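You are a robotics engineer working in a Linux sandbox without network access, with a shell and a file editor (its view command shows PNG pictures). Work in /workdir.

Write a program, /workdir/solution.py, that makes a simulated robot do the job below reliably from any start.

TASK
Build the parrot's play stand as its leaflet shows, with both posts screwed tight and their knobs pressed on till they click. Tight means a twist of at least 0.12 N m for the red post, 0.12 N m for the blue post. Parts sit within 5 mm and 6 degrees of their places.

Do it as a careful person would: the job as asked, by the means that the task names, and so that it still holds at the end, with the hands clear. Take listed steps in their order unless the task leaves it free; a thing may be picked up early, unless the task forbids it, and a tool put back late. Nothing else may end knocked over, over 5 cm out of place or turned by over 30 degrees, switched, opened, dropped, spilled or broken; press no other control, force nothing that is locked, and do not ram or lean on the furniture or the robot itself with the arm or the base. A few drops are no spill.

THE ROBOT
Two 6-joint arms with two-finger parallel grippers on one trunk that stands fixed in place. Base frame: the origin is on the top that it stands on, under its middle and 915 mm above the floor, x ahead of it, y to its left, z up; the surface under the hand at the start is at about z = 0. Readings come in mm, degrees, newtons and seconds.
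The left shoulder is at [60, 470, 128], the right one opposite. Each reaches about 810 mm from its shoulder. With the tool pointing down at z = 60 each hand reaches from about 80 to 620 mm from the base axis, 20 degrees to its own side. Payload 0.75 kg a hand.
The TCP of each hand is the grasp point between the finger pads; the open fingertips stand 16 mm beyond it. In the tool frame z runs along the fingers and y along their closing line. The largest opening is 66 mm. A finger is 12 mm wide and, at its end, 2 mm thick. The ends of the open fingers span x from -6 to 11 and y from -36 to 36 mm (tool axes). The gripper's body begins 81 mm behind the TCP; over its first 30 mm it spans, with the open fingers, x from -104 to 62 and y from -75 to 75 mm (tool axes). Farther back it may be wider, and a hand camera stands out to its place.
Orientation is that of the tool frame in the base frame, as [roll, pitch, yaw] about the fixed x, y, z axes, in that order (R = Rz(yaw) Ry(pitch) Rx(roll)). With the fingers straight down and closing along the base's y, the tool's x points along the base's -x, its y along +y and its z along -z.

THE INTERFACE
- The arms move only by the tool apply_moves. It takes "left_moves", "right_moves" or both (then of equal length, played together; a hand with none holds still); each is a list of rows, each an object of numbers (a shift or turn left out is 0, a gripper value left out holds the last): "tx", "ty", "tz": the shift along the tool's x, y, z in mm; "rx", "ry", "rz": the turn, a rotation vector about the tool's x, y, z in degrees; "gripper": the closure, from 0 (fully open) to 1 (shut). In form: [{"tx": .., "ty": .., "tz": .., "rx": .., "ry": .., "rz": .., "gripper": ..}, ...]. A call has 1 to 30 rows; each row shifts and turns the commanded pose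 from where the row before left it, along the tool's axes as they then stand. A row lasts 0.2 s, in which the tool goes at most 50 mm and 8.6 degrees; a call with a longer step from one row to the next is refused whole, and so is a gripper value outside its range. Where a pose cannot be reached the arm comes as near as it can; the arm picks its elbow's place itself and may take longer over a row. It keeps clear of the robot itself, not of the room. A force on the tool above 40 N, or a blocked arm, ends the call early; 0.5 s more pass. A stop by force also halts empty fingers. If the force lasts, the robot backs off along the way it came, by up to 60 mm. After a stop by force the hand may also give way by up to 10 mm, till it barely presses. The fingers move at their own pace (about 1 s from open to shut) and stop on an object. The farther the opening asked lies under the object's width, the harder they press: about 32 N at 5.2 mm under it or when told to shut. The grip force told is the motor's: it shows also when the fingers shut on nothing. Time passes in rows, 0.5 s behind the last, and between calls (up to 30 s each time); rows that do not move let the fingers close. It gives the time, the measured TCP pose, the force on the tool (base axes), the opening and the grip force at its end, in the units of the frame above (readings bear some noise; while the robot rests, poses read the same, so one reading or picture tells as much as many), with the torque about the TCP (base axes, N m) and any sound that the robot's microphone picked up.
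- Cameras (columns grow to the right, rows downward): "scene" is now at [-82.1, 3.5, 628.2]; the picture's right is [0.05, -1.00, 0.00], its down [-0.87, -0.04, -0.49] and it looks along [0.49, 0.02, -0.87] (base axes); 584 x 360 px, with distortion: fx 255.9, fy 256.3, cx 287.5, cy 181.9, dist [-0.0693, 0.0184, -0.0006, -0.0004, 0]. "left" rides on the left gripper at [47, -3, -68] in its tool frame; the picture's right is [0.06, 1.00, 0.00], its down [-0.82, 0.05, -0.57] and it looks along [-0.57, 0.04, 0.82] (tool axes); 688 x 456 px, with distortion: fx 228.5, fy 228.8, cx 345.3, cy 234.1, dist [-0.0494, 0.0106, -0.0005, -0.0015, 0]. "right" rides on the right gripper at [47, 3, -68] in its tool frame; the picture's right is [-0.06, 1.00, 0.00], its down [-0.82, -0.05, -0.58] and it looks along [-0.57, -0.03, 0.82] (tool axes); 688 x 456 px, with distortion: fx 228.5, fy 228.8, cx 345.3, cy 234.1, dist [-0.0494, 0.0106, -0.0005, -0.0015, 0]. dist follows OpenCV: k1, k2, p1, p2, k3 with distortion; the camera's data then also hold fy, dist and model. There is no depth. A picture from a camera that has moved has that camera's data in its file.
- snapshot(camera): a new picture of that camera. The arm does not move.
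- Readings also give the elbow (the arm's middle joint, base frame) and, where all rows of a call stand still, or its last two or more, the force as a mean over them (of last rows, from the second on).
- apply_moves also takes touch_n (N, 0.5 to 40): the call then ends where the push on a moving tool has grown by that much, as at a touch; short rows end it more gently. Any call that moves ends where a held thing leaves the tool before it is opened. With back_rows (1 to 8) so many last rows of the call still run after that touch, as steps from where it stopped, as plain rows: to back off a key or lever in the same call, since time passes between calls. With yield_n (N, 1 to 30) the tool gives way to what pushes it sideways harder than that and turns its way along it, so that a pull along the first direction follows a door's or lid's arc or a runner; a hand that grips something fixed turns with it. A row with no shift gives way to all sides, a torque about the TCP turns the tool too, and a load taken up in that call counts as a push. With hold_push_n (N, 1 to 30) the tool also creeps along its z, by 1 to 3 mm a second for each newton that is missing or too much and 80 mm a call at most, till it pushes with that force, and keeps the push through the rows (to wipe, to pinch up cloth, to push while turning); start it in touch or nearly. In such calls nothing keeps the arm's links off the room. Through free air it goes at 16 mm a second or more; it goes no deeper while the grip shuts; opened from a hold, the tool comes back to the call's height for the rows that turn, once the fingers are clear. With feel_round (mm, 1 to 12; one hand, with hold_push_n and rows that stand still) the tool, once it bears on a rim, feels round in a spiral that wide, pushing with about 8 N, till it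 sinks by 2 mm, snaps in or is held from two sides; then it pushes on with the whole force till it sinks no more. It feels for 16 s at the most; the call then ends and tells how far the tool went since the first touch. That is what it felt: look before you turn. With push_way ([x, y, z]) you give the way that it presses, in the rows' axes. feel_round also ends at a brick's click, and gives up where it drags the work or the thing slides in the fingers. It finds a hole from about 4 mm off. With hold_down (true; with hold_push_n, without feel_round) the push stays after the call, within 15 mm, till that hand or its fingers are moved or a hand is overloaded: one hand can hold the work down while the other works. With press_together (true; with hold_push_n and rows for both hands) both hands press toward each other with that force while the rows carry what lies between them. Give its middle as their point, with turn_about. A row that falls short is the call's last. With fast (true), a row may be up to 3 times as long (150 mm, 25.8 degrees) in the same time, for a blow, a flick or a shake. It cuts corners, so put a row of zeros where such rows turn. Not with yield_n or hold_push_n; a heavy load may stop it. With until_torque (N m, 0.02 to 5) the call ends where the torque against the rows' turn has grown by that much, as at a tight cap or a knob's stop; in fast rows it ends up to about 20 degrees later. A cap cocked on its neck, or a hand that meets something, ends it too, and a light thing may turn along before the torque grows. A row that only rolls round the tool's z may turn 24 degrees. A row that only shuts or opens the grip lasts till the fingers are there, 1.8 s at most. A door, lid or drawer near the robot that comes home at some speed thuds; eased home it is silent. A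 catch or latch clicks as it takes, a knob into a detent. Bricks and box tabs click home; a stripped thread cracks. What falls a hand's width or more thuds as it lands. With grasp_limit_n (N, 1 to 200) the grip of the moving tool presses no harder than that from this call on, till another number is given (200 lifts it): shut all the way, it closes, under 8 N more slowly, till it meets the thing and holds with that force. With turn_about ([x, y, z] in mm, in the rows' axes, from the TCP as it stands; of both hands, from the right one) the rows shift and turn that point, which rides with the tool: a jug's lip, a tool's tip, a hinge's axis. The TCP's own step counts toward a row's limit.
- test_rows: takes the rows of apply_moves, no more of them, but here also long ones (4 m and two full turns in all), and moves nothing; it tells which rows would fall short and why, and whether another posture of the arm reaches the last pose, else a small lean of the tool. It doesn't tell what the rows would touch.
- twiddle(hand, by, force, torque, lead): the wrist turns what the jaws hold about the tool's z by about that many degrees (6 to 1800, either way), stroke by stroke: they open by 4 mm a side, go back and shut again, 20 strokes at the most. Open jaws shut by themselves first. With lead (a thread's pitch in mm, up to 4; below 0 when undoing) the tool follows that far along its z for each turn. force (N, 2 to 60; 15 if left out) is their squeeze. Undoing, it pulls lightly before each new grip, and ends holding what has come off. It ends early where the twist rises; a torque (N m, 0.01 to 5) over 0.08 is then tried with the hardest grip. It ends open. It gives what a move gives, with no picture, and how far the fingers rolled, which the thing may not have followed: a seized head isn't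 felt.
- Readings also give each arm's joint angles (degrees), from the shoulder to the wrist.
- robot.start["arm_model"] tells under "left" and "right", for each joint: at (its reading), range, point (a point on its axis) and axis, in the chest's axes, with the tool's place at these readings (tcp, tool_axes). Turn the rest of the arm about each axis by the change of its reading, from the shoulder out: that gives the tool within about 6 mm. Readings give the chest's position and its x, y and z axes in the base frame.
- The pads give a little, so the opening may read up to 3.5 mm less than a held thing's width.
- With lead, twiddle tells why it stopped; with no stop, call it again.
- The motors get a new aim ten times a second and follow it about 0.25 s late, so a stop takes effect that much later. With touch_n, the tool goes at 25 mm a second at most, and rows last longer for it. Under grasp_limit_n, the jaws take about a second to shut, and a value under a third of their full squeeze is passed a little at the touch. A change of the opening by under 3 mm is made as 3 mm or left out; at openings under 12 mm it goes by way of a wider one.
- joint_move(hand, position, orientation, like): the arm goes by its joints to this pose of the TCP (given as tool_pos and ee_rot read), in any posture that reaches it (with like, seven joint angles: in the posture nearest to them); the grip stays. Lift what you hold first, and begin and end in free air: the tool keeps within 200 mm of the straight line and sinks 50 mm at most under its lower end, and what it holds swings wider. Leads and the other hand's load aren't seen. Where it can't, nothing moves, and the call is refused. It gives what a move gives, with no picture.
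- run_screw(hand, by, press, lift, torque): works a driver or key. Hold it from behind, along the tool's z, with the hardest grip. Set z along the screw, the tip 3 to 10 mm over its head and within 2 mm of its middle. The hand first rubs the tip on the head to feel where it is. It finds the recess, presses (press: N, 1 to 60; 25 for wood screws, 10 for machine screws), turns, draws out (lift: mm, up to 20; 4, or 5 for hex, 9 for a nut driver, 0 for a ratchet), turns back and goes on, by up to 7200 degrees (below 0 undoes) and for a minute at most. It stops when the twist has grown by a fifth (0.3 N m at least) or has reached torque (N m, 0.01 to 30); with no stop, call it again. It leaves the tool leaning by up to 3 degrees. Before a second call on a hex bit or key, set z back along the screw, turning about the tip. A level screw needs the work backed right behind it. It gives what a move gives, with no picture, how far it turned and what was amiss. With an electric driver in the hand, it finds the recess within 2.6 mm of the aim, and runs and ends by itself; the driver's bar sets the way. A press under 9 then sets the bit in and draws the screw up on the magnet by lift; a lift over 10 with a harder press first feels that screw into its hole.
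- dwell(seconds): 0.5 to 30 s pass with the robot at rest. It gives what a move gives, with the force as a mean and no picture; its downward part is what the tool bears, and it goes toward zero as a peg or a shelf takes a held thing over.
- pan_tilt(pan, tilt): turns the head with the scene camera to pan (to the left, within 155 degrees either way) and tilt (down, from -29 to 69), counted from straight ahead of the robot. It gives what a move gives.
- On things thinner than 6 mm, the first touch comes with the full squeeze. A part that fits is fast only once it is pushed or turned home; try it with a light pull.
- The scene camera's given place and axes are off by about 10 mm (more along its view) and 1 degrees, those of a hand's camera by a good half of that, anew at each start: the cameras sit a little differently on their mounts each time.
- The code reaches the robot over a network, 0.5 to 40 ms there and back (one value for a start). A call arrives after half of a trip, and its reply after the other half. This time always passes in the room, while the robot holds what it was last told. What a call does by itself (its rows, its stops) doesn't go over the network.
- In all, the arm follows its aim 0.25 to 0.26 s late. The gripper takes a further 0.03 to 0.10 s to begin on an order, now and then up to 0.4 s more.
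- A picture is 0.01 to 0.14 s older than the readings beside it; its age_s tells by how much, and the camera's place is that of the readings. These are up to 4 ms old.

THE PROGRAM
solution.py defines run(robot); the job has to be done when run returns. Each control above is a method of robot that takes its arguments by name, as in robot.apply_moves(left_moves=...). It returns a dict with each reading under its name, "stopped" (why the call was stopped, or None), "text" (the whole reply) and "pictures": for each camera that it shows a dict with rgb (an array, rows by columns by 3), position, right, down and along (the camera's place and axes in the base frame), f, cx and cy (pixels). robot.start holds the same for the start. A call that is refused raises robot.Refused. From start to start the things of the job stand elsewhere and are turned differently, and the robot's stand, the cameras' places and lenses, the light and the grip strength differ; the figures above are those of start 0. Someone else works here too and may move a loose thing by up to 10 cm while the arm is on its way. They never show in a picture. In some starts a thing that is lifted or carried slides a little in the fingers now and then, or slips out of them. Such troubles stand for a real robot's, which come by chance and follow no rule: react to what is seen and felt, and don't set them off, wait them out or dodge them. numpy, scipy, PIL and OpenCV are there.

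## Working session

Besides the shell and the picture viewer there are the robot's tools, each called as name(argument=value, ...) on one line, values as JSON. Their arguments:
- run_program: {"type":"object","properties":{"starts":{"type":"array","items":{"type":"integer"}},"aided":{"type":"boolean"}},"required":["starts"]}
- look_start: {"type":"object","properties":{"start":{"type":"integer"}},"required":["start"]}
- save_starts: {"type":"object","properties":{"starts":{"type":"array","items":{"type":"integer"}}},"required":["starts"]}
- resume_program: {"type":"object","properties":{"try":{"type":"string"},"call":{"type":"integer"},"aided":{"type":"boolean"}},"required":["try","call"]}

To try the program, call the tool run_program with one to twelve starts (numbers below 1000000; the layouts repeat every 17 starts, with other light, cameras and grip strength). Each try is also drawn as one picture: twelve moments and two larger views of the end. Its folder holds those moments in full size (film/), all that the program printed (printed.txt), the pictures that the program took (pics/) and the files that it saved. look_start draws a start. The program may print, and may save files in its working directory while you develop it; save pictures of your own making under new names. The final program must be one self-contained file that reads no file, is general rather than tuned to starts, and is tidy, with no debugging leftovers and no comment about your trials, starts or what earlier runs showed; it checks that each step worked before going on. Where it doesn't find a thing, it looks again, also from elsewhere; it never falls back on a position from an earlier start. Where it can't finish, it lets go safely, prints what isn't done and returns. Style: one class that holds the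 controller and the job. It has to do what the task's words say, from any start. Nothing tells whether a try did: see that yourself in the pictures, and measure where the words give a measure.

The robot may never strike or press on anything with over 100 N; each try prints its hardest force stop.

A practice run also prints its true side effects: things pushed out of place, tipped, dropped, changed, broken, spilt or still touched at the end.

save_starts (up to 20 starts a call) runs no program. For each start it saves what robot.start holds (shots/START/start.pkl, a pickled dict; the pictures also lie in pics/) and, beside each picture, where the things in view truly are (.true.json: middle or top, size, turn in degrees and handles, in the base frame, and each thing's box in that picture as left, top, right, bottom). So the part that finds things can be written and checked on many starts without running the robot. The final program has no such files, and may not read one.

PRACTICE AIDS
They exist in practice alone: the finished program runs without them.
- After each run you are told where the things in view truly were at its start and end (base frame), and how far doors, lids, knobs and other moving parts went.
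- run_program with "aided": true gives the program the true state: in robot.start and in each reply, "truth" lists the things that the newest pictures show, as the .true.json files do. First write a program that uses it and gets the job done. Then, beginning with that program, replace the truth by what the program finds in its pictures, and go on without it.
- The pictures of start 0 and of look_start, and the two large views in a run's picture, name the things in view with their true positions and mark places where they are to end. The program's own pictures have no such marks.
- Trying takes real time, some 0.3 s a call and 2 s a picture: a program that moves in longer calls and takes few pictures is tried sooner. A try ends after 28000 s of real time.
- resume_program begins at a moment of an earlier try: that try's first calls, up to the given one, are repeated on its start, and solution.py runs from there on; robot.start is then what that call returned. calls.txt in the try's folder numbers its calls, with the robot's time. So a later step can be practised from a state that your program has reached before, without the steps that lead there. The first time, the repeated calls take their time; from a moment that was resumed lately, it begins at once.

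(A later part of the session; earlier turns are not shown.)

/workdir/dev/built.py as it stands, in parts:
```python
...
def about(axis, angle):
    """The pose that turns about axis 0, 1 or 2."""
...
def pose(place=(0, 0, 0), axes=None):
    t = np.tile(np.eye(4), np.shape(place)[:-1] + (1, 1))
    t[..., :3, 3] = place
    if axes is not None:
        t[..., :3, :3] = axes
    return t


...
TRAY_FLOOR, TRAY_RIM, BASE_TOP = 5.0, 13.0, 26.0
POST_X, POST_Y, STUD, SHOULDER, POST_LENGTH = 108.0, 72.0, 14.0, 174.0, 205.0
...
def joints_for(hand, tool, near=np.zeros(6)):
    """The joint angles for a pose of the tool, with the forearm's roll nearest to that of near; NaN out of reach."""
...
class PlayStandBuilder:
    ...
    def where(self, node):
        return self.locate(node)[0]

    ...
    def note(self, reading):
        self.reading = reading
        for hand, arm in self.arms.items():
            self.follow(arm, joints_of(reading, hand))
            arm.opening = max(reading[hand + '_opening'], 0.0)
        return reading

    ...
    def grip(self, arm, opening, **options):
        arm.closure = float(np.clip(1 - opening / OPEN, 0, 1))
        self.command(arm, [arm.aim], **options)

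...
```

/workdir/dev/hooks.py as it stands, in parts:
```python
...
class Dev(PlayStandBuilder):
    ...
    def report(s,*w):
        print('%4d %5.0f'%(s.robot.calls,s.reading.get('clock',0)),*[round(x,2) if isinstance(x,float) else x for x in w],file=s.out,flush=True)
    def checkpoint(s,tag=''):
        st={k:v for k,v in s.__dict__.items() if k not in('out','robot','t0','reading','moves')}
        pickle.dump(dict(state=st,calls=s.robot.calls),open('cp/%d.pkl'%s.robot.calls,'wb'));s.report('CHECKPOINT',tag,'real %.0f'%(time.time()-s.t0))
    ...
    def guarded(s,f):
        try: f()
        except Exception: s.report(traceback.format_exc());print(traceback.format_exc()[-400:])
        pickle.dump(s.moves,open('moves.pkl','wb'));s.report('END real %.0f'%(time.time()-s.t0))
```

```bash
cd /workdir; cat src/f_belief.py
```

```text
# ---------------------------------------------------------------- the controller and the job

PLAY = np.array([1.0, 1.0, 1.0, 0.22, 0.22, 0.22])  # how far a tool may lie from where its arm's model puts it
MISFIT = np.array([0.12, 0.12, 0.12, 0.0012, 0.0012, 0.0012, 0.35])  # of a shape in one picture: mm, radians, pixels
WORK_AREA = np.array([[70.0, -630.0], [500.0, 450.0]])
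SURVEY_SPOTS = {'left': [(250, 60), (240, 250)], 'right': [(260, -200), (340, -390)]}
TALLEST_PART = 215.0
SURROUNDINGS = [shape(solids=[solid]) for solid in (
    box(475, 600, -200, 200, 0, 100), box(505, 600, -640, 460, 0, 150), box(600, 660, -640, 460, 0, 330),
    box(410, 620, -800, -640, 0, 340), drum(60, 0, 40, 35), box(10, 62, -24, 24, 0, 480))]


class Trouble(Exception):
    """A step did not go as it should."""


class PlayStandBuilder:
    """Keeps a belief about the arms, cameras and parts, corrects it from pictures, and builds the stand.

    The belief is a tree of nodes, each with its pose in its parent's frame, and one covariance over all of them.
    """

    def __init__(self, robot):
        self.robot = robot
        self.reading = robot.start
        self.covariance = np.zeros((0, 0))
        self.nodes = []
        self.fixed = self.new_unknowns(np.zeros(6))
        self.arms = {hand: self.new_arm(hand) for hand in HANDS}
        self.cameras = {hand: arm.camera for hand, arm in self.arms.items()}
        self.cameras['scene'] = self.new_node(None, camera_pose(robot.start['pictures']['scene']), (9, 9, 11, 1, 1, 1))
        self.things = {name: self.new_node(None, None, np.zeros(6), name=name, form=form, built=False, share=0.0, shown=0.0)
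                       for name, form in kit().items()}
        self.base = self.things['base']
        self.surveying = True

    # ------------------------------------------------------------ belief

    def new_unknowns(self, spreads):
        count = len(self.covariance)
        self.covariance = np.pad(self.covariance, (0, len(spreads)))
        self.covariance[count:, count:] = np.diag(np.square(spreads))
        return np.arange(count, count + len(spreads))

    def new_node(self, parent, place, spreads, arm=None, **more):
        self.nodes.append(Record(parent=parent, place=place, at=self.new_unknowns(spreads), arm=arm, **more))
        return self.nodes[-1]

    def new_arm(self, hand):
        """An arm's unknowns: its stand, each joint's offset and sag, the play that is left, and the camera's mount."""
        q = joints_of(self.reading, hand)
        told = links(hand, q)[0]
        arm = Record(hand=hand, q=q, aim=told, aim_known=False, held=None, closure=0.0, opening=OPEN, errors=np.zeros(12),
                     trail=TRAIL.copy(), trail_covariance=TRAIL_SPREAD[:, None] ** 2 * np.eye(3),
                     at=self.new_unknowns([1.2, 1.2, 1.2, 2.2, 2.2, 2.5, 0, 0.12, 0.2, 0.5, 0.5, 0]),
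                     mount=inverse(told) @ camera_pose(self.robot.start['pictures'][hand]))
        stand = self.new_node(None, pose(SHOULDERS[hand]), (2, 2, 2, 0.3, 0.3, 0))
        arm.tool = self.new_node(stand, np.eye(4), PLAY, arm)
        arm.camera = self.new_node(arm.tool, arm.mount, (6, 6, 6, 0.5, 0.5, 0.5))
        return arm

    def locate(self, node):
        """The pose of a node, and how each unknown would shift and turn it (as a twist about the origin)."""
        outer, slopes = self.locate(node.parent) if node.parent else (np.eye(4), np.zeros((6, len(self.covariance))))
        if node.arm:
            arm, load = node.arm, burdens(node.arm.hand, node.arm.q)
            outer = outer @ pose(-SHOULDERS[arm.hand])
            tool, points, axes = links(arm.hand, arm.q + arm.errors[:6] + arm.errors[6:] * load)
            joints = twists(apply(outer, points), axes @ outer[:3, :3].T)
            slopes[:, arm.at] = np.c_[joints, joints * load]
            outer = outer @ tool
        place = outer @ node.place
        slopes[:3, node.at[:3]] = outer[:3, :3]
        slopes[:, node.at[3:]] = twists(place[:3, 3], outer[:3, :3].T)
        return place, slopes

    def where(self, node):
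        return self.locate(node)[0]

    def known(self):
        return [thing for thing in self.things.values() if thing.place is not None]

    def put(self, thing, place, spreads, parent=None):
        """Starts the belief about a thing afresh; place and spreads are in the frame of its new parent."""
        thing.parent, thing.place = parent, place
        self.covariance[thing.at] = self.covariance[:, thing.at] = 0
        self.loosen(thing, spreads)

    def loosen(self, node, spreads):
        self.covariance[node.at, node.at] += np.square(spreads)

    def correct(self, change):
        for node in self.nodes:
            if node.place is not None:
                node.place = nudged(node.place, change[node.at])
        for arm in self.arms.values():
            arm.errors = arm.errors + change[arm.at]

    def follow(self, arm, q):
        """Takes in new joint angles; the farther the tool went, the less is known of its play."""
        step = gap(links(arm.hand, arm.q)[0], links(arm.hand, q)[0])
        arm.q = q
        kept = np.exp(-(length(step[:3]) + 3 * length(step[3:])) / 250)
        arm.tool.place = nudged(np.eye(4), kept * gap(np.eye(4), arm.tool.place))
        self.covariance[arm.tool.at] *= kept
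        self.covariance[:, arm.tool.at] *= kept
        self.loosen(arm.tool, PLAY * np.sqrt(1.03 - kept ** 2))

    def note(self, reading):
        self.reading = reading
        for hand, arm in self.arms.items():
            self.follow(arm, joints_of(reading, hand))
            arm.opening = max(reading[hand + '_opening'], 0.0)
        return reading

    # ------------------------------------------------------------ seeing

    def study(self, camera, picture, things, spheres):
        """Corrects the belief so that the things lie on their edges in the picture.

        Each thing is left with how many of its edge points showed and the share of them that matched.
        """
        change, trusted, count = np.zeros(len(self.covariance)), np.ones(len(things)), len(things)
        for rounds in range(12):
            picture.pose, eye_slopes = self.locate(camera)
            places, slopes = zip(*[self.locate(thing) for thing in things])
            marks = visible_marks(picture, [(thing.form, place) for thing, place in zip(things, places)], spheres)
            owned = (marks.owners == np.arange(count)[:, None]).astype(float)
            if not len(marks.points):
                shown = share = np.zeros(count)
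                break
            middles = np.array([apply(place, thing.form.middle) for thing, place in zip(things, places)])
            moves = np.array(slopes) - eye_slopes
            moves[:, :3] += np.cross(moves[:, 3:], middles[:, :, None], axis=1)
            linked = moves.reshape(6 * count, -1) @ self.covariance
            expected = linked @ moves.reshape(6 * count, -1).T
            grain = np.maximum(0.4 * length(marks.slopes), 1.0)
            rates = np.c_[marks.slopes, cross(marks.points - middles[marks.owners], marks.slopes), grain]
            own = expected.reshape(count, 6, count, 6)[np.arange(count), :, np.arange(count)]
            scatter = np.sqrt(np.abs(np.einsum('ni,nij,nj->n', rates[:, :6], own[marks.owners], rates[:, :6])))
            extra = np.minimum(3 * scatter, 45) * 0.6 ** rounds
            reaches = 2 * grain + extra
            offsets, found = find_edges(picture, marks, reaches)
            last = rounds > 0 and np.percentile(extra / grain, 95) < 1.2 or rounds == 11
            misses, so_far = -offsets, (moves @ change).ravel()
            for narrowing in (2, 3, 4, 5, 5):
                widths = np.maximum(reaches / narrowing, 0.6 * grain)
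                weights = (found * marks.weights * trusted[marks.owners] / np.maximum(widths, 0.9 * grain) ** 2
                           / (1 + (misses / widths) ** 2) ** 1.5)
                firm = ((owned * weights) @ (rates[:, :, None] * rates[:, None]).reshape(-1, 49)).reshape(-1, 7, 7)
                pull = ((owned * weights * offsets) @ rates)[..., None]
                eased = np.linalg.solve(np.eye(7) + firm * MISFIT ** 2, np.concatenate([firm, pull], 2))
                firm = block_diag(*eased[:, :6, :6])
                gain = np.linalg.inv(np.eye(6 * count) + firm @ expected)
                total = linked.T @ gain @ (firm @ so_far + eased[:, :6, 7].ravel())
                misses = ((moves @ (total - change))[marks.owners] * rates[:, :6]).sum(1) - offsets
                shown = owned @ marks.weights
                share = owned @ (marks.weights * found * (np.abs(misses) < 1.1 * grain)) / np.maximum(shown, 1)
                if last and narrowing == 4:
                    trusted = (share > 0.3) & (shown > 4)
            self.correct(total - change)
            change = total
            if last:
                self.covariance -= linked.T @ gain @ firm @ linked
                self.covariance = (self.covariance + self.covariance.T) / 2
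                break
        picture.pose = self.where(camera)
        for k, thing in enumerate(things):
            thing.shown, thing.share = shown[k], share[k]

    def take_picture(self, name, data=None):
        """A picture with its camera's believed pose; that of a hand has its own fingers blanked out."""
        picture = develop(data or self.robot.snapshot(camera=name)['pictures'][name])
        if name in HANDS:
            arm = self.arms[name]
            if arm.opening > OPEN - 1 and np.trace(self.covariance[np.ix_(arm.camera.at, arm.camera.at)]) > 0.25:
                fingers = Record(parent=arm.tool, place=np.eye(4), at=self.fixed, arm=None, form=finger_shape(OPEN))
                self.study(arm.camera, picture, [fingers], np.zeros((0, 4)))
            blank_fingers(picture, arm.camera.place, arm.opening)
        picture.pose = self.where(self.cameras[name])
        return picture

    def other_arms(self, name):
        return np.vstack([self.arm_spheres(arm) for hand, arm in self.arms.items() if hand != name])

    def look(self, name, picture=None):
        picture = picture or self.take_picture(name)
        self.study(self.cameras[name], picture, self.known(), self.other_arms(name))
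        return picture

    def pin(self, name, picture, thing, found):
        """Corrects the belief so that the thing shows about where a search of the picture has found it."""
        points = thing.form.middle + (0.6 * thing.form.radius * spokes(4) if thing.form.period else np.zeros((1, 3)))
        place, slopes = self.locate(thing)
        slopes = slopes - self.locate(self.cameras[name])[1]
        misses = (pixels_of(picture, apply(found, points)) - pixels_of(picture, apply(place, points))).ravel()
        rates = np.vstack([(pixels_of(picture, point + np.eye(3)) - pixels_of(picture, point)).T
                           @ (slopes[:3] + np.cross(slopes[3:], point, axis=0)) for point in apply(place, points)])
        noise = (4 if thing is self.base else 2.5) ** 2 * np.eye(len(misses))
        gain = self.covariance @ rates.T @ np.linalg.inv(rates @ self.covariance @ rates.T + noise)
        self.covariance -= gain @ rates @ self.covariance
        self.correct(gain @ misses)
        picture.pose = self.where(self.cameras[name])

    def memory(self):
        return ([(node.parent, node.place) for node in self.nodes], [arm.errors for arm in self.arms.values()],
                self.covariance.copy())

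    def recall(self, memory):
        for node, (parent, place) in zip(self.nodes, memory[0]):
            node.parent, node.place = parent, place
        for arm, errors in zip(self.arms.values(), memory[1]):
            arm.errors = errors
        self.covariance = memory[2].copy()

    def find(self, name, picture, thing, area=WORK_AREA, floor=TRAY_FLOOR, slack=0.5, afresh=True):
        """Searches a picture for a thing that stands on a floor within the area, and tells whether it was there.

        Unless afresh, the thing is taken to be where it was and the camera to be off.
        """
        camera, before, best = self.cameras[name], self.memory(), (0.0, None)
        others = [other for other in self.known() if other is not thing]
        spheres = np.vstack([self.other_arms(name), *[moved_spheres(self.where(other), other.form.beads)
                                                       for other in others if other is not self.base]])
        places = [(score, place) for score, place in likely_places(picture, thing.form, floor, *area, 2.0)[:40]
                  if score > 0.45 and (not afresh or self.room(moved_spheres(place, thing.form.beads), others).min() > -4)]
        for score, place in places[:4]:
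            if afresh:
                self.put(thing, place, (100, 100, slack, 0.3, 0.3, 30 if thing.form.period else 0))
            self.pin(name, picture, thing, place)
            self.study(camera, picture, [thing], spheres)
            self.report('  cand', thing.name, name, round(float(score), 2), place[:2, 3], round(thing.share, 2), round(thing.shown))
            if thing.share > 0.5 and thing.shown > 10 and score * thing.share > best[0]:
                best = (score * thing.share, self.memory())
            self.recall(before)
            picture.pose = self.where(camera)
            if best[0] > 0.7:
                break
        if best[1]:
            self.recall(best[1])
            picture.pose = self.where(camera)
        return best[1] is not None

    def report(self, *words):
        print(*words)
```

```bash
cd /workdir; cat src/g_motion.py src/h_survey.py src/i_handling.py
```

```text
    # ------------------------------------------------------------ room
    # Joint angles in plans are the true ones; as_told() turns them into readings.

    def posture(self, arm):
        return arm.q + arm.errors[:6] + arm.errors[6:] * burdens(arm.hand, arm.q)

    def as_told(self, arm, q):
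        return q - arm.errors[:6] - arm.errors[6:] * burdens(arm.hand, q - arm.errors[:6])

    def footing(self, arm):
        return arm.tool.parent.place @ pose(-SHOULDERS[arm.hand])

    def joints_to(self, arm, tools, near=np.zeros(6)):
        return joints_for(arm.hand, inverse(self.footing(arm)) @ tools @ inverse(arm.tool.place), near)

    def arm_spheres(self, arm, q=None, opening=None):
        spheres = arm_spheres(arm.hand, self.posture(arm) if q is None else q, arm.opening if opening is None else opening)
        spheres[..., :3] = apply(self.footing(arm), spheres[..., :3])
        return spheres

    def room(self, spheres, things):
        """The distance of each sphere from the things and the surroundings, as far as it matters."""
        least = np.minimum(spheres[..., 2] - spheres[..., 3], 35.0)
        for form, place in [(thing.form, self.where(thing)) for thing in things] + [(form, np.eye(4)) for form in SURROUNDINGS]:
            points = apply(inverse(place), spheres[..., :3])
            near = (np.abs(points - form.middle) < form.half + spheres[..., 3:] + 35).all(-1)
            if near.any():
                distances = np.min([distance_to(solid, points[near]) for solid in form.solids], 0)
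                least[near] = np.minimum(least[near], distances - spheres[near][:, 3])
        return least

    def clearances(self, arm, q, opening=None, with_load=True, with_other=True):
        """How far each sphere of the arm, and of what it holds, keeps from everything else at these postures."""
        spheres = self.arm_spheres(arm, q, opening)
        floors = np.zeros(spheres.shape[-2])
        floors[FINGERS:] = TRAY_RIM
        floors[:-LIMBS] += TALLEST_PART * self.surveying
        if arm.held and with_load:
            tools = self.footing(arm) @ links(arm.hand, q)[0]
            spheres = np.concatenate([spheres, moved_spheres(tools @ arm.held.place, arm.held.form.beads)], -2)
            floors = np.r_[floors, np.full(len(arm.held.form.beads), TRAY_FLOOR)]
        least = np.minimum(self.room(spheres, [thing for thing in self.known() if thing is not arm.held]),
                           spheres[..., 2] - spheres[..., 3] - floors)
        return np.minimum(least, sphere_gaps(spheres, self.other_arms(arm.hand))) if with_other else least

    def rate(self, arm, tools, opening, with_other=False):
        """Costs and joint angles for a stack of ways, each a list of tool poses; the cost is infinite where one fails."""
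        q = self.joints_to(arm, tools)
        spare = leeway(q - arm.errors[:6]).min(-1)
        fine = (spare > 0) & (np.abs(q[..., 4]).min(-1) > 10) & (np.abs(np.diff(q, axis=-2, prepend=q[..., :1, :])).max((-1, -2)) < 45)
        costs = np.full(fine.shape, np.inf)
        if fine.any():
            clear = np.concatenate([self.clearances(arm, some, opening, False, with_other).min(-2)
                                    for some in np.array_split(q[fine], fine.sum() // 100 + 1)])
            groups = np.stack([group.min(-1) for group in np.split(clear, [TIPS, FINGERS], -1)], -1)
            costs[fine] = np.where((groups > [-1.5, 0, 2]).all(-1), 0, np.inf) + (
                3 * (np.maximum(1 - groups / [4, 9, 20], 0) ** 2).sum(-1) + np.maximum(12 - spare[fine], 0) / 8
                + np.maximum(np.abs(q[fine][:, 0, 3]) - 20, 0) / 60 + np.abs(q[fine][:, 0, 5]) / 400
                + np.maximum(30 - np.abs(q[fine][:, 0, 4]), 0) / 20)
        return costs, q

    def plan(self, arm, goal, margin=30.0):
        """A chain of postures that leads the arm to the goal with room to spare."""
        start = self.posture(arm)
        ends = np.array([start, goal])
        at_ends = self.clearances(arm, ends).min(-1)

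        def free(a, b):
            q = np.linspace(a, b, int(np.abs((b - a) * LEVERS).sum() / 25) + 2)
            away = np.abs((q[:, None] - ends) * LEVERS).sum(-1)
            return (self.clearances(arm, q).min(-1) >= np.minimum((at_ends - 0.5 + 0.1 * away).min(1), margin)).all()

        if free(start, goal):
            return [start, goal]
        chance = np.random.default_rng(0)
        for boldness in (0.3, 0.6, 1.2):
            vias = []
            for end, other in (ends, ends[::-1]):
                tool = links(arm.hand, end)[0]
                raised = joints_for(arm.hand, np.array([shifted(tool, (Z - back * tool[:3, 2]) * rise / (1 + back))
                                                        for back in (0, 3) for rise in (30, 70, 120, 180)]), end)
                drawn = end + chance.normal(size=(24, 6)) * [15, 15, 25, 15, 40, 40] * boldness + [0, -35 * boldness, 0, 0, 0, 0]
                drawn += (other - end) * chance.uniform(0, 0.4, (24, 1))
                vias.append([end] + [via for via in np.vstack([raised, drawn]) if leeway(via - arm.errors[:6]) > 0 and free(end, via)])
            chains = sorted(([start, a, b, goal] for a in vias[0] for b in vias[1]),
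                            key=lambda chain: length(np.diff(chain, axis=0) * LEVERS).sum())
            for chain in chains[:40] + chains[40::6]:
                if free(chain[1], chain[2]):
                    return chain
        raise Trouble(f'the {arm.hand} arm finds no clear way')

    # ------------------------------------------------------------ moving

    def rows_to(self, arm, aims):
        """The rows that take the commanded pose through the aims."""
        rows = []
        for aim in aims:
            step = gap(arm.aim, aim)
            for part in between(arm.aim, aim, int(max(length(step[:3]) / 49, length(step[3:]) / 8.5)) + 1):
                step = gap(np.eye(4), inverse(arm.aim) @ part)
                rows.append(dict(zip(('tx', 'ty', 'tz', 'rx', 'ry', 'rz'), step.tolist()), gripper=arm.closure))
                arm.aim = part
        return rows

    def command(self, arm, aims, **options):
        """Moves the commanded pose through the aims, and tells why the robot stopped early if it did."""
        for first in range(0, len(aims), 24):
            rows = self.rows_to(arm, aims[first:first + 24])
            for some in (rows[:30], rows[30:]):
                if some and self.note(self.robot.apply_moves(**{arm.hand + '_moves': some}, **options))['stopped']:
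                    self.guess_aim(arm)
                    return self.reading['stopped']
        return None

    def guess_aim(self, arm):
        """After a stop, or a skill of the robot's own, the commanded pose is only roughly known."""
        arm.aim, arm.aim_known = links(arm.hand, self.ahead(arm, arm.q)[0])[0], False

    def reset_aim(self, arm):
        """Tells the arm outright to stay where it is, so that rows count from a known pose again."""
        self.guess_aim(arm)
        try:
            self.note(self.robot.joint_move(hand=arm.hand, position=arm.aim[:3, 3].tolist(),
                                            orientation=Rotation.from_matrix(arm.aim[:3, :3]).as_euler('xyz', degrees=True).tolist(),
                                            like=list(self.reading[arm.hand + '_joint angles'])))
            arm.aim_known = True
        except self.robot.Refused as refusal:
            self.report('refused', refusal)

    def ahead(self, arm, told, lead=np.zeros(6)):
        """The command that brings the joints to these angles, and the terms of which their trail is made up.

        lead is 1 or -1 for a joint that is moving, and 0 for one that is to stay.
        """
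        load = burdens(arm.hand, told)
        terms = np.c_[load, lead, lead * np.abs(load)]
        return told + (arm.trail * terms).sum(1), terms

    def track(self, arm, postures, free=True, **options):
        """Leads the arm through the postures; in free air, it learns from where it ends how its joints trail."""
        aims, before, lead = [], arm.q, np.zeros(6)
        for q in postures:
            told = self.as_told(arm, q)
            lead = np.clip(lead + (told - before) / 0.12, -1, 1)
            aim, terms = self.ahead(arm, told, lead)
            aims.append(aim)
            before = told
        stopped = self.command(arm, links(arm.hand, np.array(aims))[0], **options)
        if free and arm.aim_known and abs(told[4]) > 15:
            linked = (arm.trail_covariance @ terms[..., None])[..., 0]
            gains = linked / ((linked * terms).sum(1) + (0.18 + 0.6 * (1 - np.abs(lead))) ** 2)[:, None]
            arm.trail += gains * np.clip(told - arm.q, -0.6, 0.6)[:, None]
            arm.trail_covariance += (0.03 * TRAIL_SPREAD[:, None]) ** 2 * np.eye(3) - gains[:, :, None] * linked[:, None]
        return stopped

    def travel(self, arm, goal):
        """Takes the arm to a posture by a clear way."""
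        if not arm.aim_known:
            self.reset_aim(arm)
        chain = np.array(self.plan(arm, goal))
        dense = np.vstack([np.linspace(a, b, 20, endpoint=False) for a, b in zip(chain, chain[1:])] + [goal])
        tools = links(arm.hand, dense)[0]
        steps = np.max([length(np.diff(tools[:, :3, 3], axis=0)) / 42, length(turn_of(inverse(tools[:-1]) @ tools[1:])) / 7.5,
                        np.abs(np.diff(dense, axis=0)).max(1) / 8], 0)
        clock = np.r_[0, np.cumsum(steps + 1e-9)]
        count = int(clock[-1]) + 1
        times = np.interp(np.arange(1, count + 4), [0, 1, count + 0.01, count + 2], [0, min(0.5, clock[-1] / 3), max(clock[-1] - 0.7, clock[-1] * 2 / 3), clock[-1]])
        self.expect_free(self.track(arm, np.array([np.interp(times, clock, joint) for joint in dense.T]).T))

    def expect_free(self, stopped):
        if stopped:
            raise Trouble(stopped)

    def glide(self, arm, tool, pace=15.0, **options):
        """Moves the tool along a straight line, by pace a row."""
        here = self.where(arm.tool)
        step = gap(here, tool)
        count = int(max(length(step[:3]), 4 * length(step[3:])) / pace) + 1
        q = self.joints_to(arm, between(here, tool, count), self.posture(arm))
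        if leeway(q - arm.errors[:6]).min() < -2.5:
            raise Trouble(f'the {arm.hand} arm cannot reach')
        return self.track(arm, np.vstack([q, q[-1]]), **options)

    def grip(self, arm, opening, **options):
        arm.closure = float(np.clip(1 - opening / OPEN, 0, 1))
        self.command(arm, [arm.aim], **options)

    def park(self, arm):
        self.travel(arm, np.array([8 * np.sign(SHOULDERS[arm.hand][1]), -32, 100, 0, 92, 0]))

    def view(self, arm, point, distance=350.0, leans=(0, 15, 30), way=None, choice=0):
        """Points a hand's camera at a point, from above or from about the given way, and takes a picture."""
        sweet = arm.camera.place[:3, 3] + distance * unit([-0.27, 0, 1])
        tools = (pose(point) @ about(2, np.arange(0, 360, 15.0))[:, None] @ about(1, -np.array(leans, float)) @ DOWN
                 @ pose(-sweet)).reshape(-1, 1, 4, 4)
        costs, q = self.rate(arm, tools, arm.opening, with_other=True)
        eyes = apply(tools[:, 0], arm.camera.place[None, :3, 3])[:, 0]
        costs += angle_between(eyes - point, Z if way is None else way) / 15 + np.abs(q[:, 0, 5]) / 100
        for k in np.argsort(np.nan_to_num(costs, nan=np.inf))[choice:choice + 3]:
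            if costs[k] < np.inf and self.clearances(arm, q[k]).min() > 10:
                self.travel(arm, q[k, 0])
                return self.take_picture(arm.hand)
        return None

    # ------------------------------------------------------------ finding the parts

    def survey(self):
        """Finds every part, and learns how each arm and camera lies to its readings."""
        for arm in self.arms.values():
            self.take_picture(arm.hand, self.robot.start['pictures'][arm.hand])
            self.park(arm)
        picture = self.take_picture('scene')
        self.find('scene', picture, self.base, floor=0, slack=0.1)
        for name, thing in self.things.items():
            if name.split()[0] in HUES:
                self.find('scene', picture, thing)
        for hand, spots in SURVEY_SPOTS.items():
            for count, spot in enumerate(spots):
                picture = self.view(self.arms[hand], np.array([*spot, 0.0]), 370)
                if count == 0:
                    self.find(hand, picture, self.base, floor=0, afresh=False)
                self.look(hand, picture)
                for thing in self.things.values():
                    if thing.place is None:
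                        self.find(hand, picture, thing, np.clip(spot + np.array([[-170], [170]]), *WORK_AREA))
            self.park(self.arms[hand])
        self.surveying = False

    # ------------------------------------------------------------ handling

    def steer(self, arm, node, goal, within=1.0, tries=4):
        """Brings a node, the tool or what it holds, to the pose that goal() gives, with a look before each step."""
        for attempt in range(tries + 1):
            self.look(arm.hand)
            miss = gap(self.where(node), goal())
            self.report('  miss', miss)
            if length(miss[:3]) < within and length(miss[3:]) < within or attempt == tries:
                return miss
            self.expect_free(self.glide(arm, self.tool_for(arm, node, goal()), 6.0))

    def tool_for(self, arm, node, place):
        return place if node is arm.tool else place @ inverse(node.place)

    def choose(self, thing, style, places, hands=HANDS):
        """The best way to take a thing, and to lead it through the places: arm, hold, and its turn at either end."""
        best = Record(cost=np.inf)
        holds = style.turns @ style.holds[:, None]
        taken = self.where(thing) @ holds
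        for arm in map(self.arms.get, hands):
            costs, _ = self.rate(arm, np.stack([taken @ pose(-style.back * Z), taken, shifted(taken, style.lift * Z)], 2), style.opening)
            usable = np.flatnonzero(costs.min(1) < np.inf)
            led = np.array(places) @ holds[usable, :, None]
            more, _ = self.rate(arm, np.concatenate([led, led[:, :, -1:] @ pose(-style.back * Z)], 2), style.width + 12)
            for kind, row in zip(usable, more):
                cost = style.costs[kind] + costs[kind].min() + row.min()
                if cost < best.cost:
                    best = Record(cost=cost, arm=arm, hold=style.holds[kind], first=style.turns[costs[kind].argmin()],
                                  last=style.turns[row.argmin()])
        return best

    def reach(self, arm, tool):
        q = self.joints_to(arm, tool)
        if leeway(q - arm.errors[:6]) < -2.5:
            raise Trouble(f'the {arm.hand} arm cannot reach')
        self.travel(arm, q)

    def take(self, arm, thing, style, hold):
        """Closes the fingers on a thing; hold is the tool's pose in the thing's frame."""
        arm.closure = 1 - style.opening / OPEN
        self.reach(arm, self.where(thing) @ hold @ pose(-style.back * Z))
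        self.steer(arm, arm.tool, lambda: self.where(thing) @ hold @ pose(-style.back * Z), 4.0, 2)
        self.expect_free(self.glide(arm, self.where(thing) @ hold, 8.0))
        self.steer(arm, arm.tool, lambda: self.where(thing) @ hold, 1.5, 2)
        self.grip(arm, 0)
        self.report('gripped', thing.name, arm.opening, self.reading[arm.hand + '_finger_force'])
        if not -5 < arm.opening - style.width < 3:
            raise Trouble(f'the fingers have missed the {thing.name}')
        self.put(thing, inverse(self.where(arm.tool)) @ self.where(thing), (1, 1, 1, 1, 1, 1), arm.tool)
        for other in self.arms.values():
            other.held = thing if other is arm else None

    def let_go(self, arm, opening, parent=None):
        thing, arm.held = arm.held, None
        if thing:
            place = self.where(thing) if parent is None else inverse(self.where(parent)) @ self.where(thing)
            self.put(thing, place, (1.5, 1.5, 1.5, 1.5, 1.5, 1.5), parent)
        self.grip(arm, opening)

    def back_off(self, arm, distance):
        self.expect_free(self.glide(arm, self.where(arm.tool) @ pose(-distance * Z)))
```

```bash
cd /workdir; cat dev/hooks.py dev/core.py dev/build.py dev/o.sh; ls runs; ls runs/021_start1; ls shots shots/1
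```

```text
"""Dev wrapper: logs calls, saves overlays and checkpoints."""
from core import *
import built,traceback
class Spy:
    def __init__(s,robot,B): s.r=robot;s.B=B;s.start=robot.start;s.Refused=robot.Refused;s.calls=0;s.last=robot.start;s.truth=robot.start.get('truth')
    def __getattr__(s,name):
        f=getattr(s.r,name)
        def g(**kw):
            s.calls+=1;r=f(**kw)
            if r.get('truth'): s.truth=r['truth']
            if name not in('snapshot','test_rows'):
                s.last=r;extra=[l for l in r['text'].split('\n') if l and not l.startswith(('left_','right_','clock','chest','head')) and 'joints allow' not in l]
                if extra: s.B.report('   TEXT',name,' | '.join(extra))
            return r
        return g
class Dev(PlayStandBuilder):
    def __init__(s,robot,resume=None):
        s.out=open('out.txt','w');s.t0=time.time();s.n=0;s.moves=[];s.verbose=True
        os.makedirs('ov',exist_ok=True);os.makedirs('cp',exist_ok=True)
        if resume:
            d=pickle.load(open(resume,'rb'));s.__dict__.update(d['state']);s.robot=Spy(robot,s);s.robot.calls=d['calls'];s.reading=robot.start
        else: super().__init__(Spy(robot,s))
    def report(s,*w):
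        print('%4d %5.0f'%(s.robot.calls,s.reading.get('clock',0)),*[round(x,2) if isinstance(x,float) else x for x in w],file=s.out,flush=True)
    def checkpoint(s,tag=''):
        st={k:v for k,v in s.__dict__.items() if k not in('out','robot','t0','reading','moves')}
        pickle.dump(dict(state=st,calls=s.robot.calls),open('cp/%d.pkl'%s.robot.calls,'wb'));s.report('CHECKPOINT',tag,'real %.0f'%(time.time()-s.t0))
    def look(s,name,picture=None):
        cam=s.cameras[name];picture=picture or s.take_picture(name);p0=s.where(cam);super().look(name,picture)
        if s.verbose: s.report('  look',name,gap(p0,s.where(cam)),' '.join('%s:%d/%d'%(t.name[0]+t.name.split()[-1][0],100*t.share,t.shown) for t in s.known() if t.shown>5))
        cv2.imwrite('ov/%04d_%s.jpg'%(s.robot.calls,name),overlay(s,picture,name,1.5,label='%d %s'%(s.robot.calls,name)),[cv2.IMWRITE_JPEG_QUALITY,90])
        return picture
    def track(s,arm,postures,free=True,**o):
        q0=arm.q.copy();r=super().track(arm,postures,free,**o)
        s.moves.append((arm.hand,q0,[s.as_told(arm,q) for q in postures[-4:]],arm.q.copy(),free,r,len(postures),s.robot.calls))
        return r
    def errors(s):
        if not s.robot.truth: return
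        TR=truth_poses(s.robot.truth);o=[]
        for t in s.known():
            c=[v for k,v in TR.items() if k==t.name or t.name[-1].isdigit() and k[:3]==t.name[:3]]
            if c: P=s.where(t);Q=min(c,key=lambda Q:length(Q[:3,3]-P[:3,3]));o.append('%s %s'%(t.name,(P[:3,3]-Q[:3,3]).round().astype(int)))
        s.report('ERR',' '.join(o))
    def guarded(s,f):
        try: f()
        except Exception: s.report(traceback.format_exc());print(traceback.format_exc()[-400:])
        pickle.dump(s.moves,open('moves.pkl','wb'));s.report('END real %.0f'%(time.time()-s.t0))
import sys,os,pickle,json,time
sys.path.insert(0,'/workdir/dev')
if not os.environ.get('NOBUILD'):
    from build import build; build()
from built import *
np.set_printoptions(precision=2,suppress=True,linewidth=170)
def overlay(B,pic,name,scale=1.5,crop=None,label=None):
    im=cv2.resize(np.clip(pic.rgb,0,255).astype(np.uint8)[:,:,::-1],None,fx=scale,fy=scale,interpolation=cv2.INTER_CUBIC)
    sp=np.vstack([B.arm_spheres(a) for h,a in B.arms.items() if h!=name])
    if B.known():
        m=visible_marks(pic,[(t.form,B.where(t)) for t in B.known()],sp)
        if len(m.points):
            g=np.maximum(0.4*length(m.slopes),1);off,f=find_edges(pic,m,2*g)
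            for p,ok in zip(m.pixels,f&(np.abs(off)<1.1*g)):
                cv2.circle(im,tuple(np.rint(((p+.5)*scale-.5)*16).astype(int)),15,(0,255,0) if ok else (255,0,255),-1,cv2.LINE_AA,4)
    if crop: im=im[int(crop[1]*scale):int(crop[3]*scale),int(crop[0]*scale):int(crop[2]*scale)].copy()
    if label: cv2.putText(im,label,(5,20),0,0.6,(0,255,255),2)
    return im
def tile(ims,cols,out='/workdir/dev/c.png'):
    h=max(i.shape[0] for i in ims);w=max(i.shape[1] for i in ims)
    ims=[cv2.copyMakeBorder(i,0,h-i.shape[0],0,w-i.shape[1],0) for i in ims]
    while len(ims)%cols: ims.append(ims[0]*0)
    cv2.imwrite(out,np.vstack([np.hstack(ims[i:i+cols]) for i in range(0,len(ims),cols)]))
def truth_poses(truth):
    out={};n={}
    for t in truth:
        k=t['name'].replace('play stand ','').replace(' chew','').replace('ladder ','').replace('treat ','');x,y,z=t['centre']
        if k in('side','rung','cup'): n[k]=n.get(k,0)+1;k+=' %d'%n[k]
        out[k]=flat(x,y,12.3 if 'rung' in k else t['foot_top_z'][0],t['yaw']+(90 if 'rung' in k else 0))
    return out
import glob
def build():
    s=''.join(open(f).read() for f in sorted(glob.glob('/workdir/src/[a-z]_*.py')))
    open('/workdir/dev/built.py','w').write(s)
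    return s
if __name__=='__main__': build()
#!/bin/bash
# o.sh [from-pattern] : tail of latest out.txt
d=$(ls -d /workdir/runs/* | tail -1); echo $d
if [ -n "$1" ]; then sed -n "/$1/,\$p" $d/out.txt; else cat $d/out.txt; fi | cut -c1-${2:-190}
002_start1
003_start1
004_start1
005_start2
005_start3
005_start4
005_start7
006_start2
007_start2
008_start2
009_start2
010_start1
011_start1
012_start1
013_start1
014_start1
015_start1
016_start1
017_start1
018_start1
019_start1
020_start1
021_start1
calls.txt
cp
film
film.png
moves.pkl
out.txt
ov
pics
printed.txt
solution.py
shots:
0
1
10
11
12
13
14
15
16
2
3
4
5
6
7
8
9

shots/1:
pics
start.pkl
```

View /workdir/runs/021_start1/film.png

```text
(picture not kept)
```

```bash
cd /workdir; cat runs/021_start1/out.txt | cut -c1-230 | tail -50; ls shots/1/pics; cat shots/1/pics/000_scene.true.json | python3 -c "
import json,sys
for t in json.load(sys.stdin): print(t)" | cut -c1-260
```

```text
  46    57 hover [-0.62  0.54 11.93] tilt [-0.35 -0.66] tool [ -0.2   -0.31 163.8 ] trail [ 0.2  -2.43  0.13  0.08 -0.43 -0.02] F [6.7, -12.2, 2.5] [0.1, -0.01, 0.04] 20.5 None
  48    60 down [ 0.2  -1.16 -7.71] tilt [-0.26  0.88] tool [ -0.82  -0.16 143.57] trail [ 0.27 -2.19  0.11  0.05 -0.18  0.05] F [8.1, -16.3, 4.0] [0.16, 0.04, 0.03] 20.5 None
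  48    60 CHECKPOINT down real 5
  49    61 roll [-0.27 -1.31 -7.95] tilt [-0.06  0.83] tool [ -0.96  -0.31 143.33] trail [ 0.27 -1.89 -0.49  0.15  0.22  0.05] F [5.4, -11.7, 2.2] [0.01, 0.04, 0.11] 20.5 None
  50    62 roll [-0.49 -0.89 -8.38] tilt [0.04 0.49] tool [ -0.97  -0.25 142.91] trail [ 0.27 -1.89 -0.59  0.15  0.22  0.35] F [5.0, -10.6, 1.0] [-0.15, -0.06, 0.09] 20.5 None
  51    63 roll [-1.09  0.17 -8.31] tilt [0.05 0.07] tool [ -1.35  -0.56 142.98] trail [ 0.27 -1.89 -0.59  0.15  0.02  0.65] F [6.4, -13.3, 3.2] [0.09, 0.26, 0.13] 20.5 None
  52    64 roll [-0.04 -0.19 -7.84] tilt [-0.35  0.02] tool [ -1.08  -0.13 143.45] trail [ 0.27 -1.79 -0.69  0.05  0.22  0.55] F [-0.6, -0.1, -4.3] [-0.18, 0.0, 0.08] 20.5 None
  54    65 roll [ 0.48  1.21 -8.42] tilt [-0.32  0.04] tool [ -1.85   0.1  142.89] trail [ 0.27 -1.79 -0.79  0.05  0.12  0.85] F [3.5, -7.2, -1.0] [-0.18, -0.03, 0.08] 20.5 None
  56    66 open [ 0.52  1.16 -8.29] tilt [-0.37  0.1 ] tool [ -0.95   0.64 142.88] trail [ 0.27 -1.79 -0.79  0.05  0.42  0.25] F [6.4, -12.5, 3.1] [0.11, 0.05, 0.08] 40.6 None
  59    72 shut [ 0.46  1.22 -8.43] tilt [-0.38 -0.26] tool [ -2.47   0.78 145.39] trail [ 0.17 -1.69 -0.49 -0.05 -0.18 -0.05] F [3.6, -8.1, 2.5] [0.22, 0.05, -0.01] 21.2 None
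  60    74 roll [ 0.46  1.22 -8.43] tilt [-0.38 -0.26] tool [ -2.16   1.89 145.78] trail [ 0.07 -1.59 -0.59 -0.05  0.22  0.35] F [5.7, -8.7, 4.8] [0.16, 0.05, 0.06] 21.2 None
  61    75 roll [ 0.46  1.22 -8.43] tilt [-0.38 -0.26] tool [ -1.11   0.71 145.65] trail [ 0.17 -1.49 -0.79  0.15  0.52  0.65] F [5.2, -10.6, 4.4] [0.01, 0.12, 0.09] 21.1 None
  62    76 roll [ 0.46  1.22 -8.43] tilt [-0.38 -0.26] tool [ -1.94   0.25 145.14] trail [ 0.17 -1.49 -0.89  0.15  0.32  0.75] F [0.8, -3.0, 0.8] [-0.16, 0.06, 0.05] 21.1 None
  63    78 roll [ 0.46  1.22 -8.43] tilt [-0.38 -0.26] tool [ -1.9    0.27 145.19] trail [ 0.17 -1.49 -0.89  0.15  0.32  0.45] F [2.1, -6.1, 0.7] [-0.08, 0.02, 0.09] 21.1 None
  65    79 open [ 0.47  1.59 -9.12] tilt [-0.35  0.31] tool [ -2.27   0.88 145.18] trail [ 0.17 -1.49 -0.89 -0.05  0.32  0.15] F [2.6, -3.6, 0.4] [-0.01, 0.02, 0.03] 40.1 None
  68    84 shut [ 0.47  1.83 -9.4 ] tilt [-0.43  0.15] tool [ -2.75   0.2  145.68] trail [ 0.17 -1.49 -0.79  0.05  0.02 -0.05] F [-0.2, -0.9, 0.2] [0.07, 0.08, 0.02] 21.4 None
  69    86 roll [ 0.47  1.83 -9.4 ] tilt [-0.43  0.15] tool [ -2.25   0.5  146.56] trail [ 0.17 -1.39 -0.79  0.05  0.22  0.75] F [0.8, -2.3, 0.3] [0.13, -0.02, 0.09] 21.2 None
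  70    88 roll [ 0.47  1.83 -9.4 ] tilt [-0.43  0.15] tool [ -2.14   0.17 146.65] trail [ 0.17 -1.49 -0.59  0.15  0.02  0.85] F [-4.3, 6.8, -0.3] [-0.09, -0.09, 0.06] 21.2 None
  71    89 roll [ 0.47  1.83 -9.4 ] tilt [-0.43  0.15] tool [ -1.41  -0.45 147.21] trail [ 0.27 -1.49 -0.49  0.15  0.02  0.55] F [3.6, -8.0, 3.2] [0.04, 0.12, 0.11] 21.2 None
  72    90 roll [ 0.47  1.83 -9.4 ] tilt [-0.43  0.15] tool [ -2.39   0.03 146.72] trail [ 0.17 -1.49 -0.59  0.15 -0.08  0.45] F [-1.8, 3.4, -0.1] [-0.08, 0.03, 0.1] 21.2 None
  74    91 open [  0.33   2.05 -10.01] tilt [-0.37  0.55] tool [ -2.46   0.82 146.71] trail [ 0.17 -1.49 -0.59 -0.05  0.02  0.15] F [-2.0, 2.7, -2.1] [0.02, 0.09, 0.01] 40.2 None
  77    97 shut [  0.38   2.13 -10.21] tilt [-0.39  0.42] tool [ -1.58   0.16 149.2 ] trail [ 0.17 -1.39 -0.29  0.25 -0.08 -0.35] F [1.0, -3.1, -0.4] [0.02, -0.09, -0.09] 21.2 None
  78    98 roll [  0.38   2.13 -10.21] tilt [-0.39  0.42] tool [ -1.92  -1.12 148.1 ] trail [ 0.27 -1.39 -0.49  0.25 -0.18  0.75] F [-5.8, 8.7, 0.3] [-0.14, 0.02, 0.08] 21.2 None
  79   100 roll [  0.38   2.13 -10.21] tilt [-0.39  0.42] tool [ -3.06   0.08 148.05] trail [ 0.17 -1.39 -0.49  0.05 -0.28  0.55] F [-3.6, 5.3, 0.6] [-0.11, 0.01, 0.06] 21.2 None
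  80   101 roll [  0.38   2.13 -10.21] tilt [-0.39  0.42] tool [ -2.21   0.6  148.62] trail [ 0.17 -1.39 -0.39  0.05 -0.08  0.55] F [1.4, -4.0, 1.7] [0.07, 0.13, 0.07] 21.2 None
  81   102 roll [  0.38   2.13 -10.21] tilt [-0.39  0.42] tool [ -2.12   0.65 148.15] trail [ 0.17 -1.39 -0.49  0.05  0.02  0.65] F [4.1, -7.7, 2.9] [0.1, 0.13, 0.06] 21.2 None
  83   104 open [  0.39   2.38 -10.96] tilt [-0.32  0.82] tool [ -2.13   0.66 148.14] trail [ 0.17 -1.39 -0.49  0.05  0.02 -0.05] F [2.6, -5.8, 1.0] [0.0, -0.07, 0.07] 40.2 None
  83   104 CHECKPOINT end real 54
  83   104 END real 54
000_left.json
000_left.png
000_left.true.json
000_right.json
000_right.png
000_right.true.json
000_scene.json
000_scene.png
000_scene.true.json
time_s
things
```

```bash
cd /workdir; python3 -c "
import json
d=json.load(open('shots/1/pics/000_scene.true.json'))
for t in d['things']: print(t)" | cut -c1-300; ls pics | head -30; ls start0 start0/pics; ls dev/*.png dev/*.jpg
```

```text
{'name': 'play stand base', 'centre': [267.0, -90.0, 18.0], 'size': [280.0, 220.0, 35.0], 'yaw': -90.0, 'tilt': 0, 'foot_top_z': [0.0, 35.0], 'box': [244, 203, 369, 297]}
{'name': 'ladder side', 'centre': [362.0, -366.0, 72.0], 'size': [8.0, 140.0, 134.0], 'yaw': 8.0, 'tilt': 0, 'foot_top_z': [5.0, 139.0], 'box': [367, 177, 416, 212]}
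{'name': 'ladder side', 'centre': [421.0, -357.0, 72.0], 'size': [8.0, 140.0, 134.0], 'yaw': 8.0, 'tilt': 0, 'foot_top_z': [5.0, 139.0], 'box': [358, 161, 405, 196]}
{'name': 'ladder rung', 'centre': [255.0, -327.0, 12.0], 'size': [15.0, 15.0, 110.0], 'yaw': -82.0, 'tilt': 90, 'foot_top_z': [4.0, 21.0], 'box': [379, 221, 403, 258]}
{'name': 'ladder rung', 'centre': [264.0, -387.0, 12.0], 'size': [15.0, 15.0, 110.0], 'yaw': -82.0, 'tilt': 90, 'foot_top_z': [4.0, 21.0], 'box': [398, 216, 423, 252]}
{'name': 'ladder rung', 'centre': [273.0, -446.0, 12.0], 'size': [15.0, 15.0, 110.0], 'yaw': -82.0, 'tilt': 90, 'foot_top_z': [4.0, 21.0], 'box': [416, 211, 442, 247]}
{'name': 'ladder rung', 'centre': [281.0, -505.0, 12.0], 'size': [15.0, 15.0, 110.0], 'yaw': -82.0, 'tilt': 90, 'foot_top_z': [4.0, 21.0], 'box': [434, 206, 461, 240]}
{'name': 'treat cup', 'centre': [181.0, 324.0, 22.0], 'size': [56.0, 56.0, 35.0], 'yaw': -91.0, 'tilt': 0, 'foot_top_z': [5.0, 40.0], 'box': [108, 281, 139, 310]}
{'name': 'treat cup', 'centre': [179.0, 234.0, 22.0], 'size': [56.0, 56.0, 35.0], 'yaw': -91.0, 'tilt': 0, 'foot_top_z': [5.0, 40.0], 'box': [149, 279, 178, 306]}
{'name': 'yellow chew ring', 'centre': [419.0, -479.0, 13.0], 'size': [48.0, 48.0, 16.0], 'yaw': -82.0, 'tilt': 0, 'foot_top_z': [5.0, 21.0], 'box': [409, 178, 426, 193]}
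{'name': 'green chew ring', 'centre': [262.0, 197.0, 13.0], 'size': [48.0, 48.0, 16.0], 'yaw': -91.0, 'tilt': 0, 'foot_top_z': [5.0, 21.0], 'box': [176, 250, 197, 270]}
{'name': 'perch', 'centre': [265.0, 135.0, 14.0], 'size': [240.0, 24.0, 18.0], 'yaw': -1.0, 'tilt': 0, 'foot_top_z': [5.0, 23.0], 'box': [201, 213, 220, 307]}
{'name': 'red post', 'centre': [354.0, 320.0, 111.0], 'size': [22.0, 22.0, 205.0], 'yaw': -91.0, 'tilt': 0, 'foot_top_z': [8.0, 213.0], 'box': [118, 200, 146, 234]}
{'name': 'red knob', 'centre': [267.0, 332.0, 18.0], 'size': [31.0, 31.0, 26.0], 'yaw': -91.0, 'tilt': 0, 'foot_top_z': [5.0, 31.0], 'box': [123, 256, 138, 270]}
{'name': 'blue post', 'centre': [353.0, 245.0, 111.0], 'size': [22.0, 22.0, 205.0], 'yaw': -91.0, 'tilt': 0, 'foot_top_z': [8.0, 213.0], 'box': [143, 183, 175, 231]}
{'name': 'blue knob', 'centre': [265.0, 270.0, 18.0], 'size': [31.0, 31.0, 26.0], 'yaw': -91.0, 'tilt': 0, 'foot_top_z': [5.0, 31.0], 'box': [149, 254, 163, 268]}
start0:
pics

start0/pics:
000_left.json
000_left.png
000_right.json
000_right.png
000_scene.json
000_scene.png
dev/c.png
dev/leaf.png
dev/mont0.png
dev/mont1.png
dev/s1.png
dev/s2.pngls: cannot access 'dev/*.jpg': No such file or directory
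```

View /workdir/dev/leaf.png

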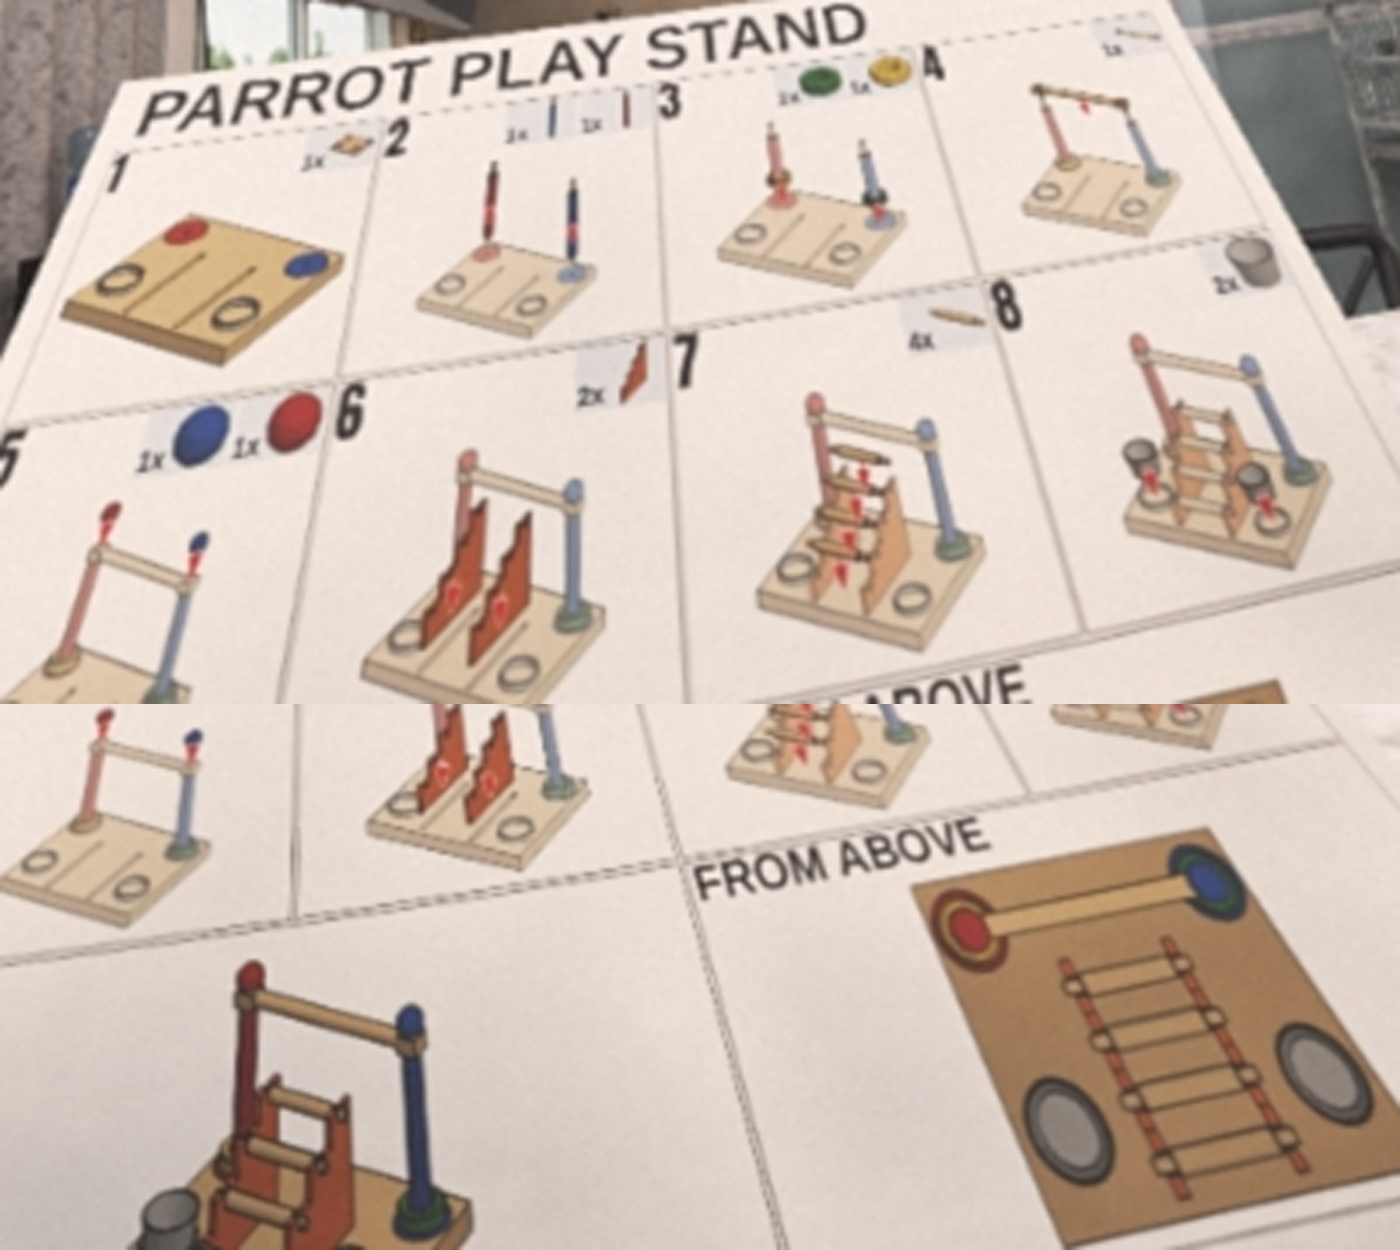

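View /workdir/start0/pics/000_scene.png

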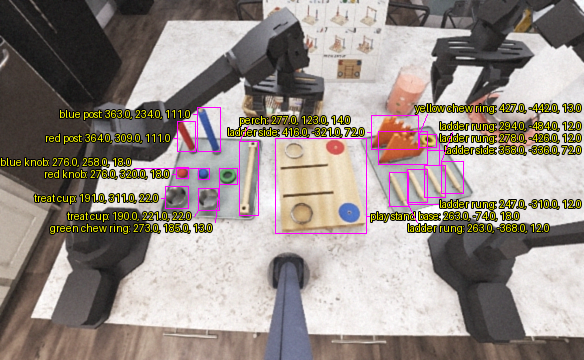

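```bash
cd /workdir; cat > solution.py <<'EOF'
import sys; sys.path.insert(0,'/workdir/dev')
from hooks import *
def run(robot):
    B=Dev(robot,'/workdir/runs/021_start1/cp/83.pkl')
    def job():
        post=B.things['red post'];hole=lambda h: B.where(B.base)@pose((-POST_X,POST_Y,BASE_TOP+h));a=B.arms['left']
        B.verbose=False
        def st(tag):
            r=B.reading
            B.report(tag,'q6',a.q[5],'trail',(joints_for('left',a.aim,a.q)-a.q)[5],'Tz',r['left_torque'][2],r['left_opening'],r['left_finger_force'],r['stopped'],'base',[t['yaw'] for t in B.robot.truth if 'base' in t['name']],[(t['centre'][2],t['yaw']) for t in B.robot.truth if 'red post' in t['name']])
        def roll(by,step=23,**o):
            n=int(abs(by)/step-1e-6)+1;B.note(B.robot.apply_moves(left_moves=[dict(rz=by/n)]*n,**o));a.aim=a.aim@about(2,by)
        for k in range(2):
            roll(-300);B.grip(a,0,grasp_limit_n=14);st('shut')
            for j in range(20):
                roll(15,5);st('roll')
            B.grip(a,40);st('open')
        B.checkpoint('end')
    B.guarded(job)
EOF
```

```text
(no output)
```

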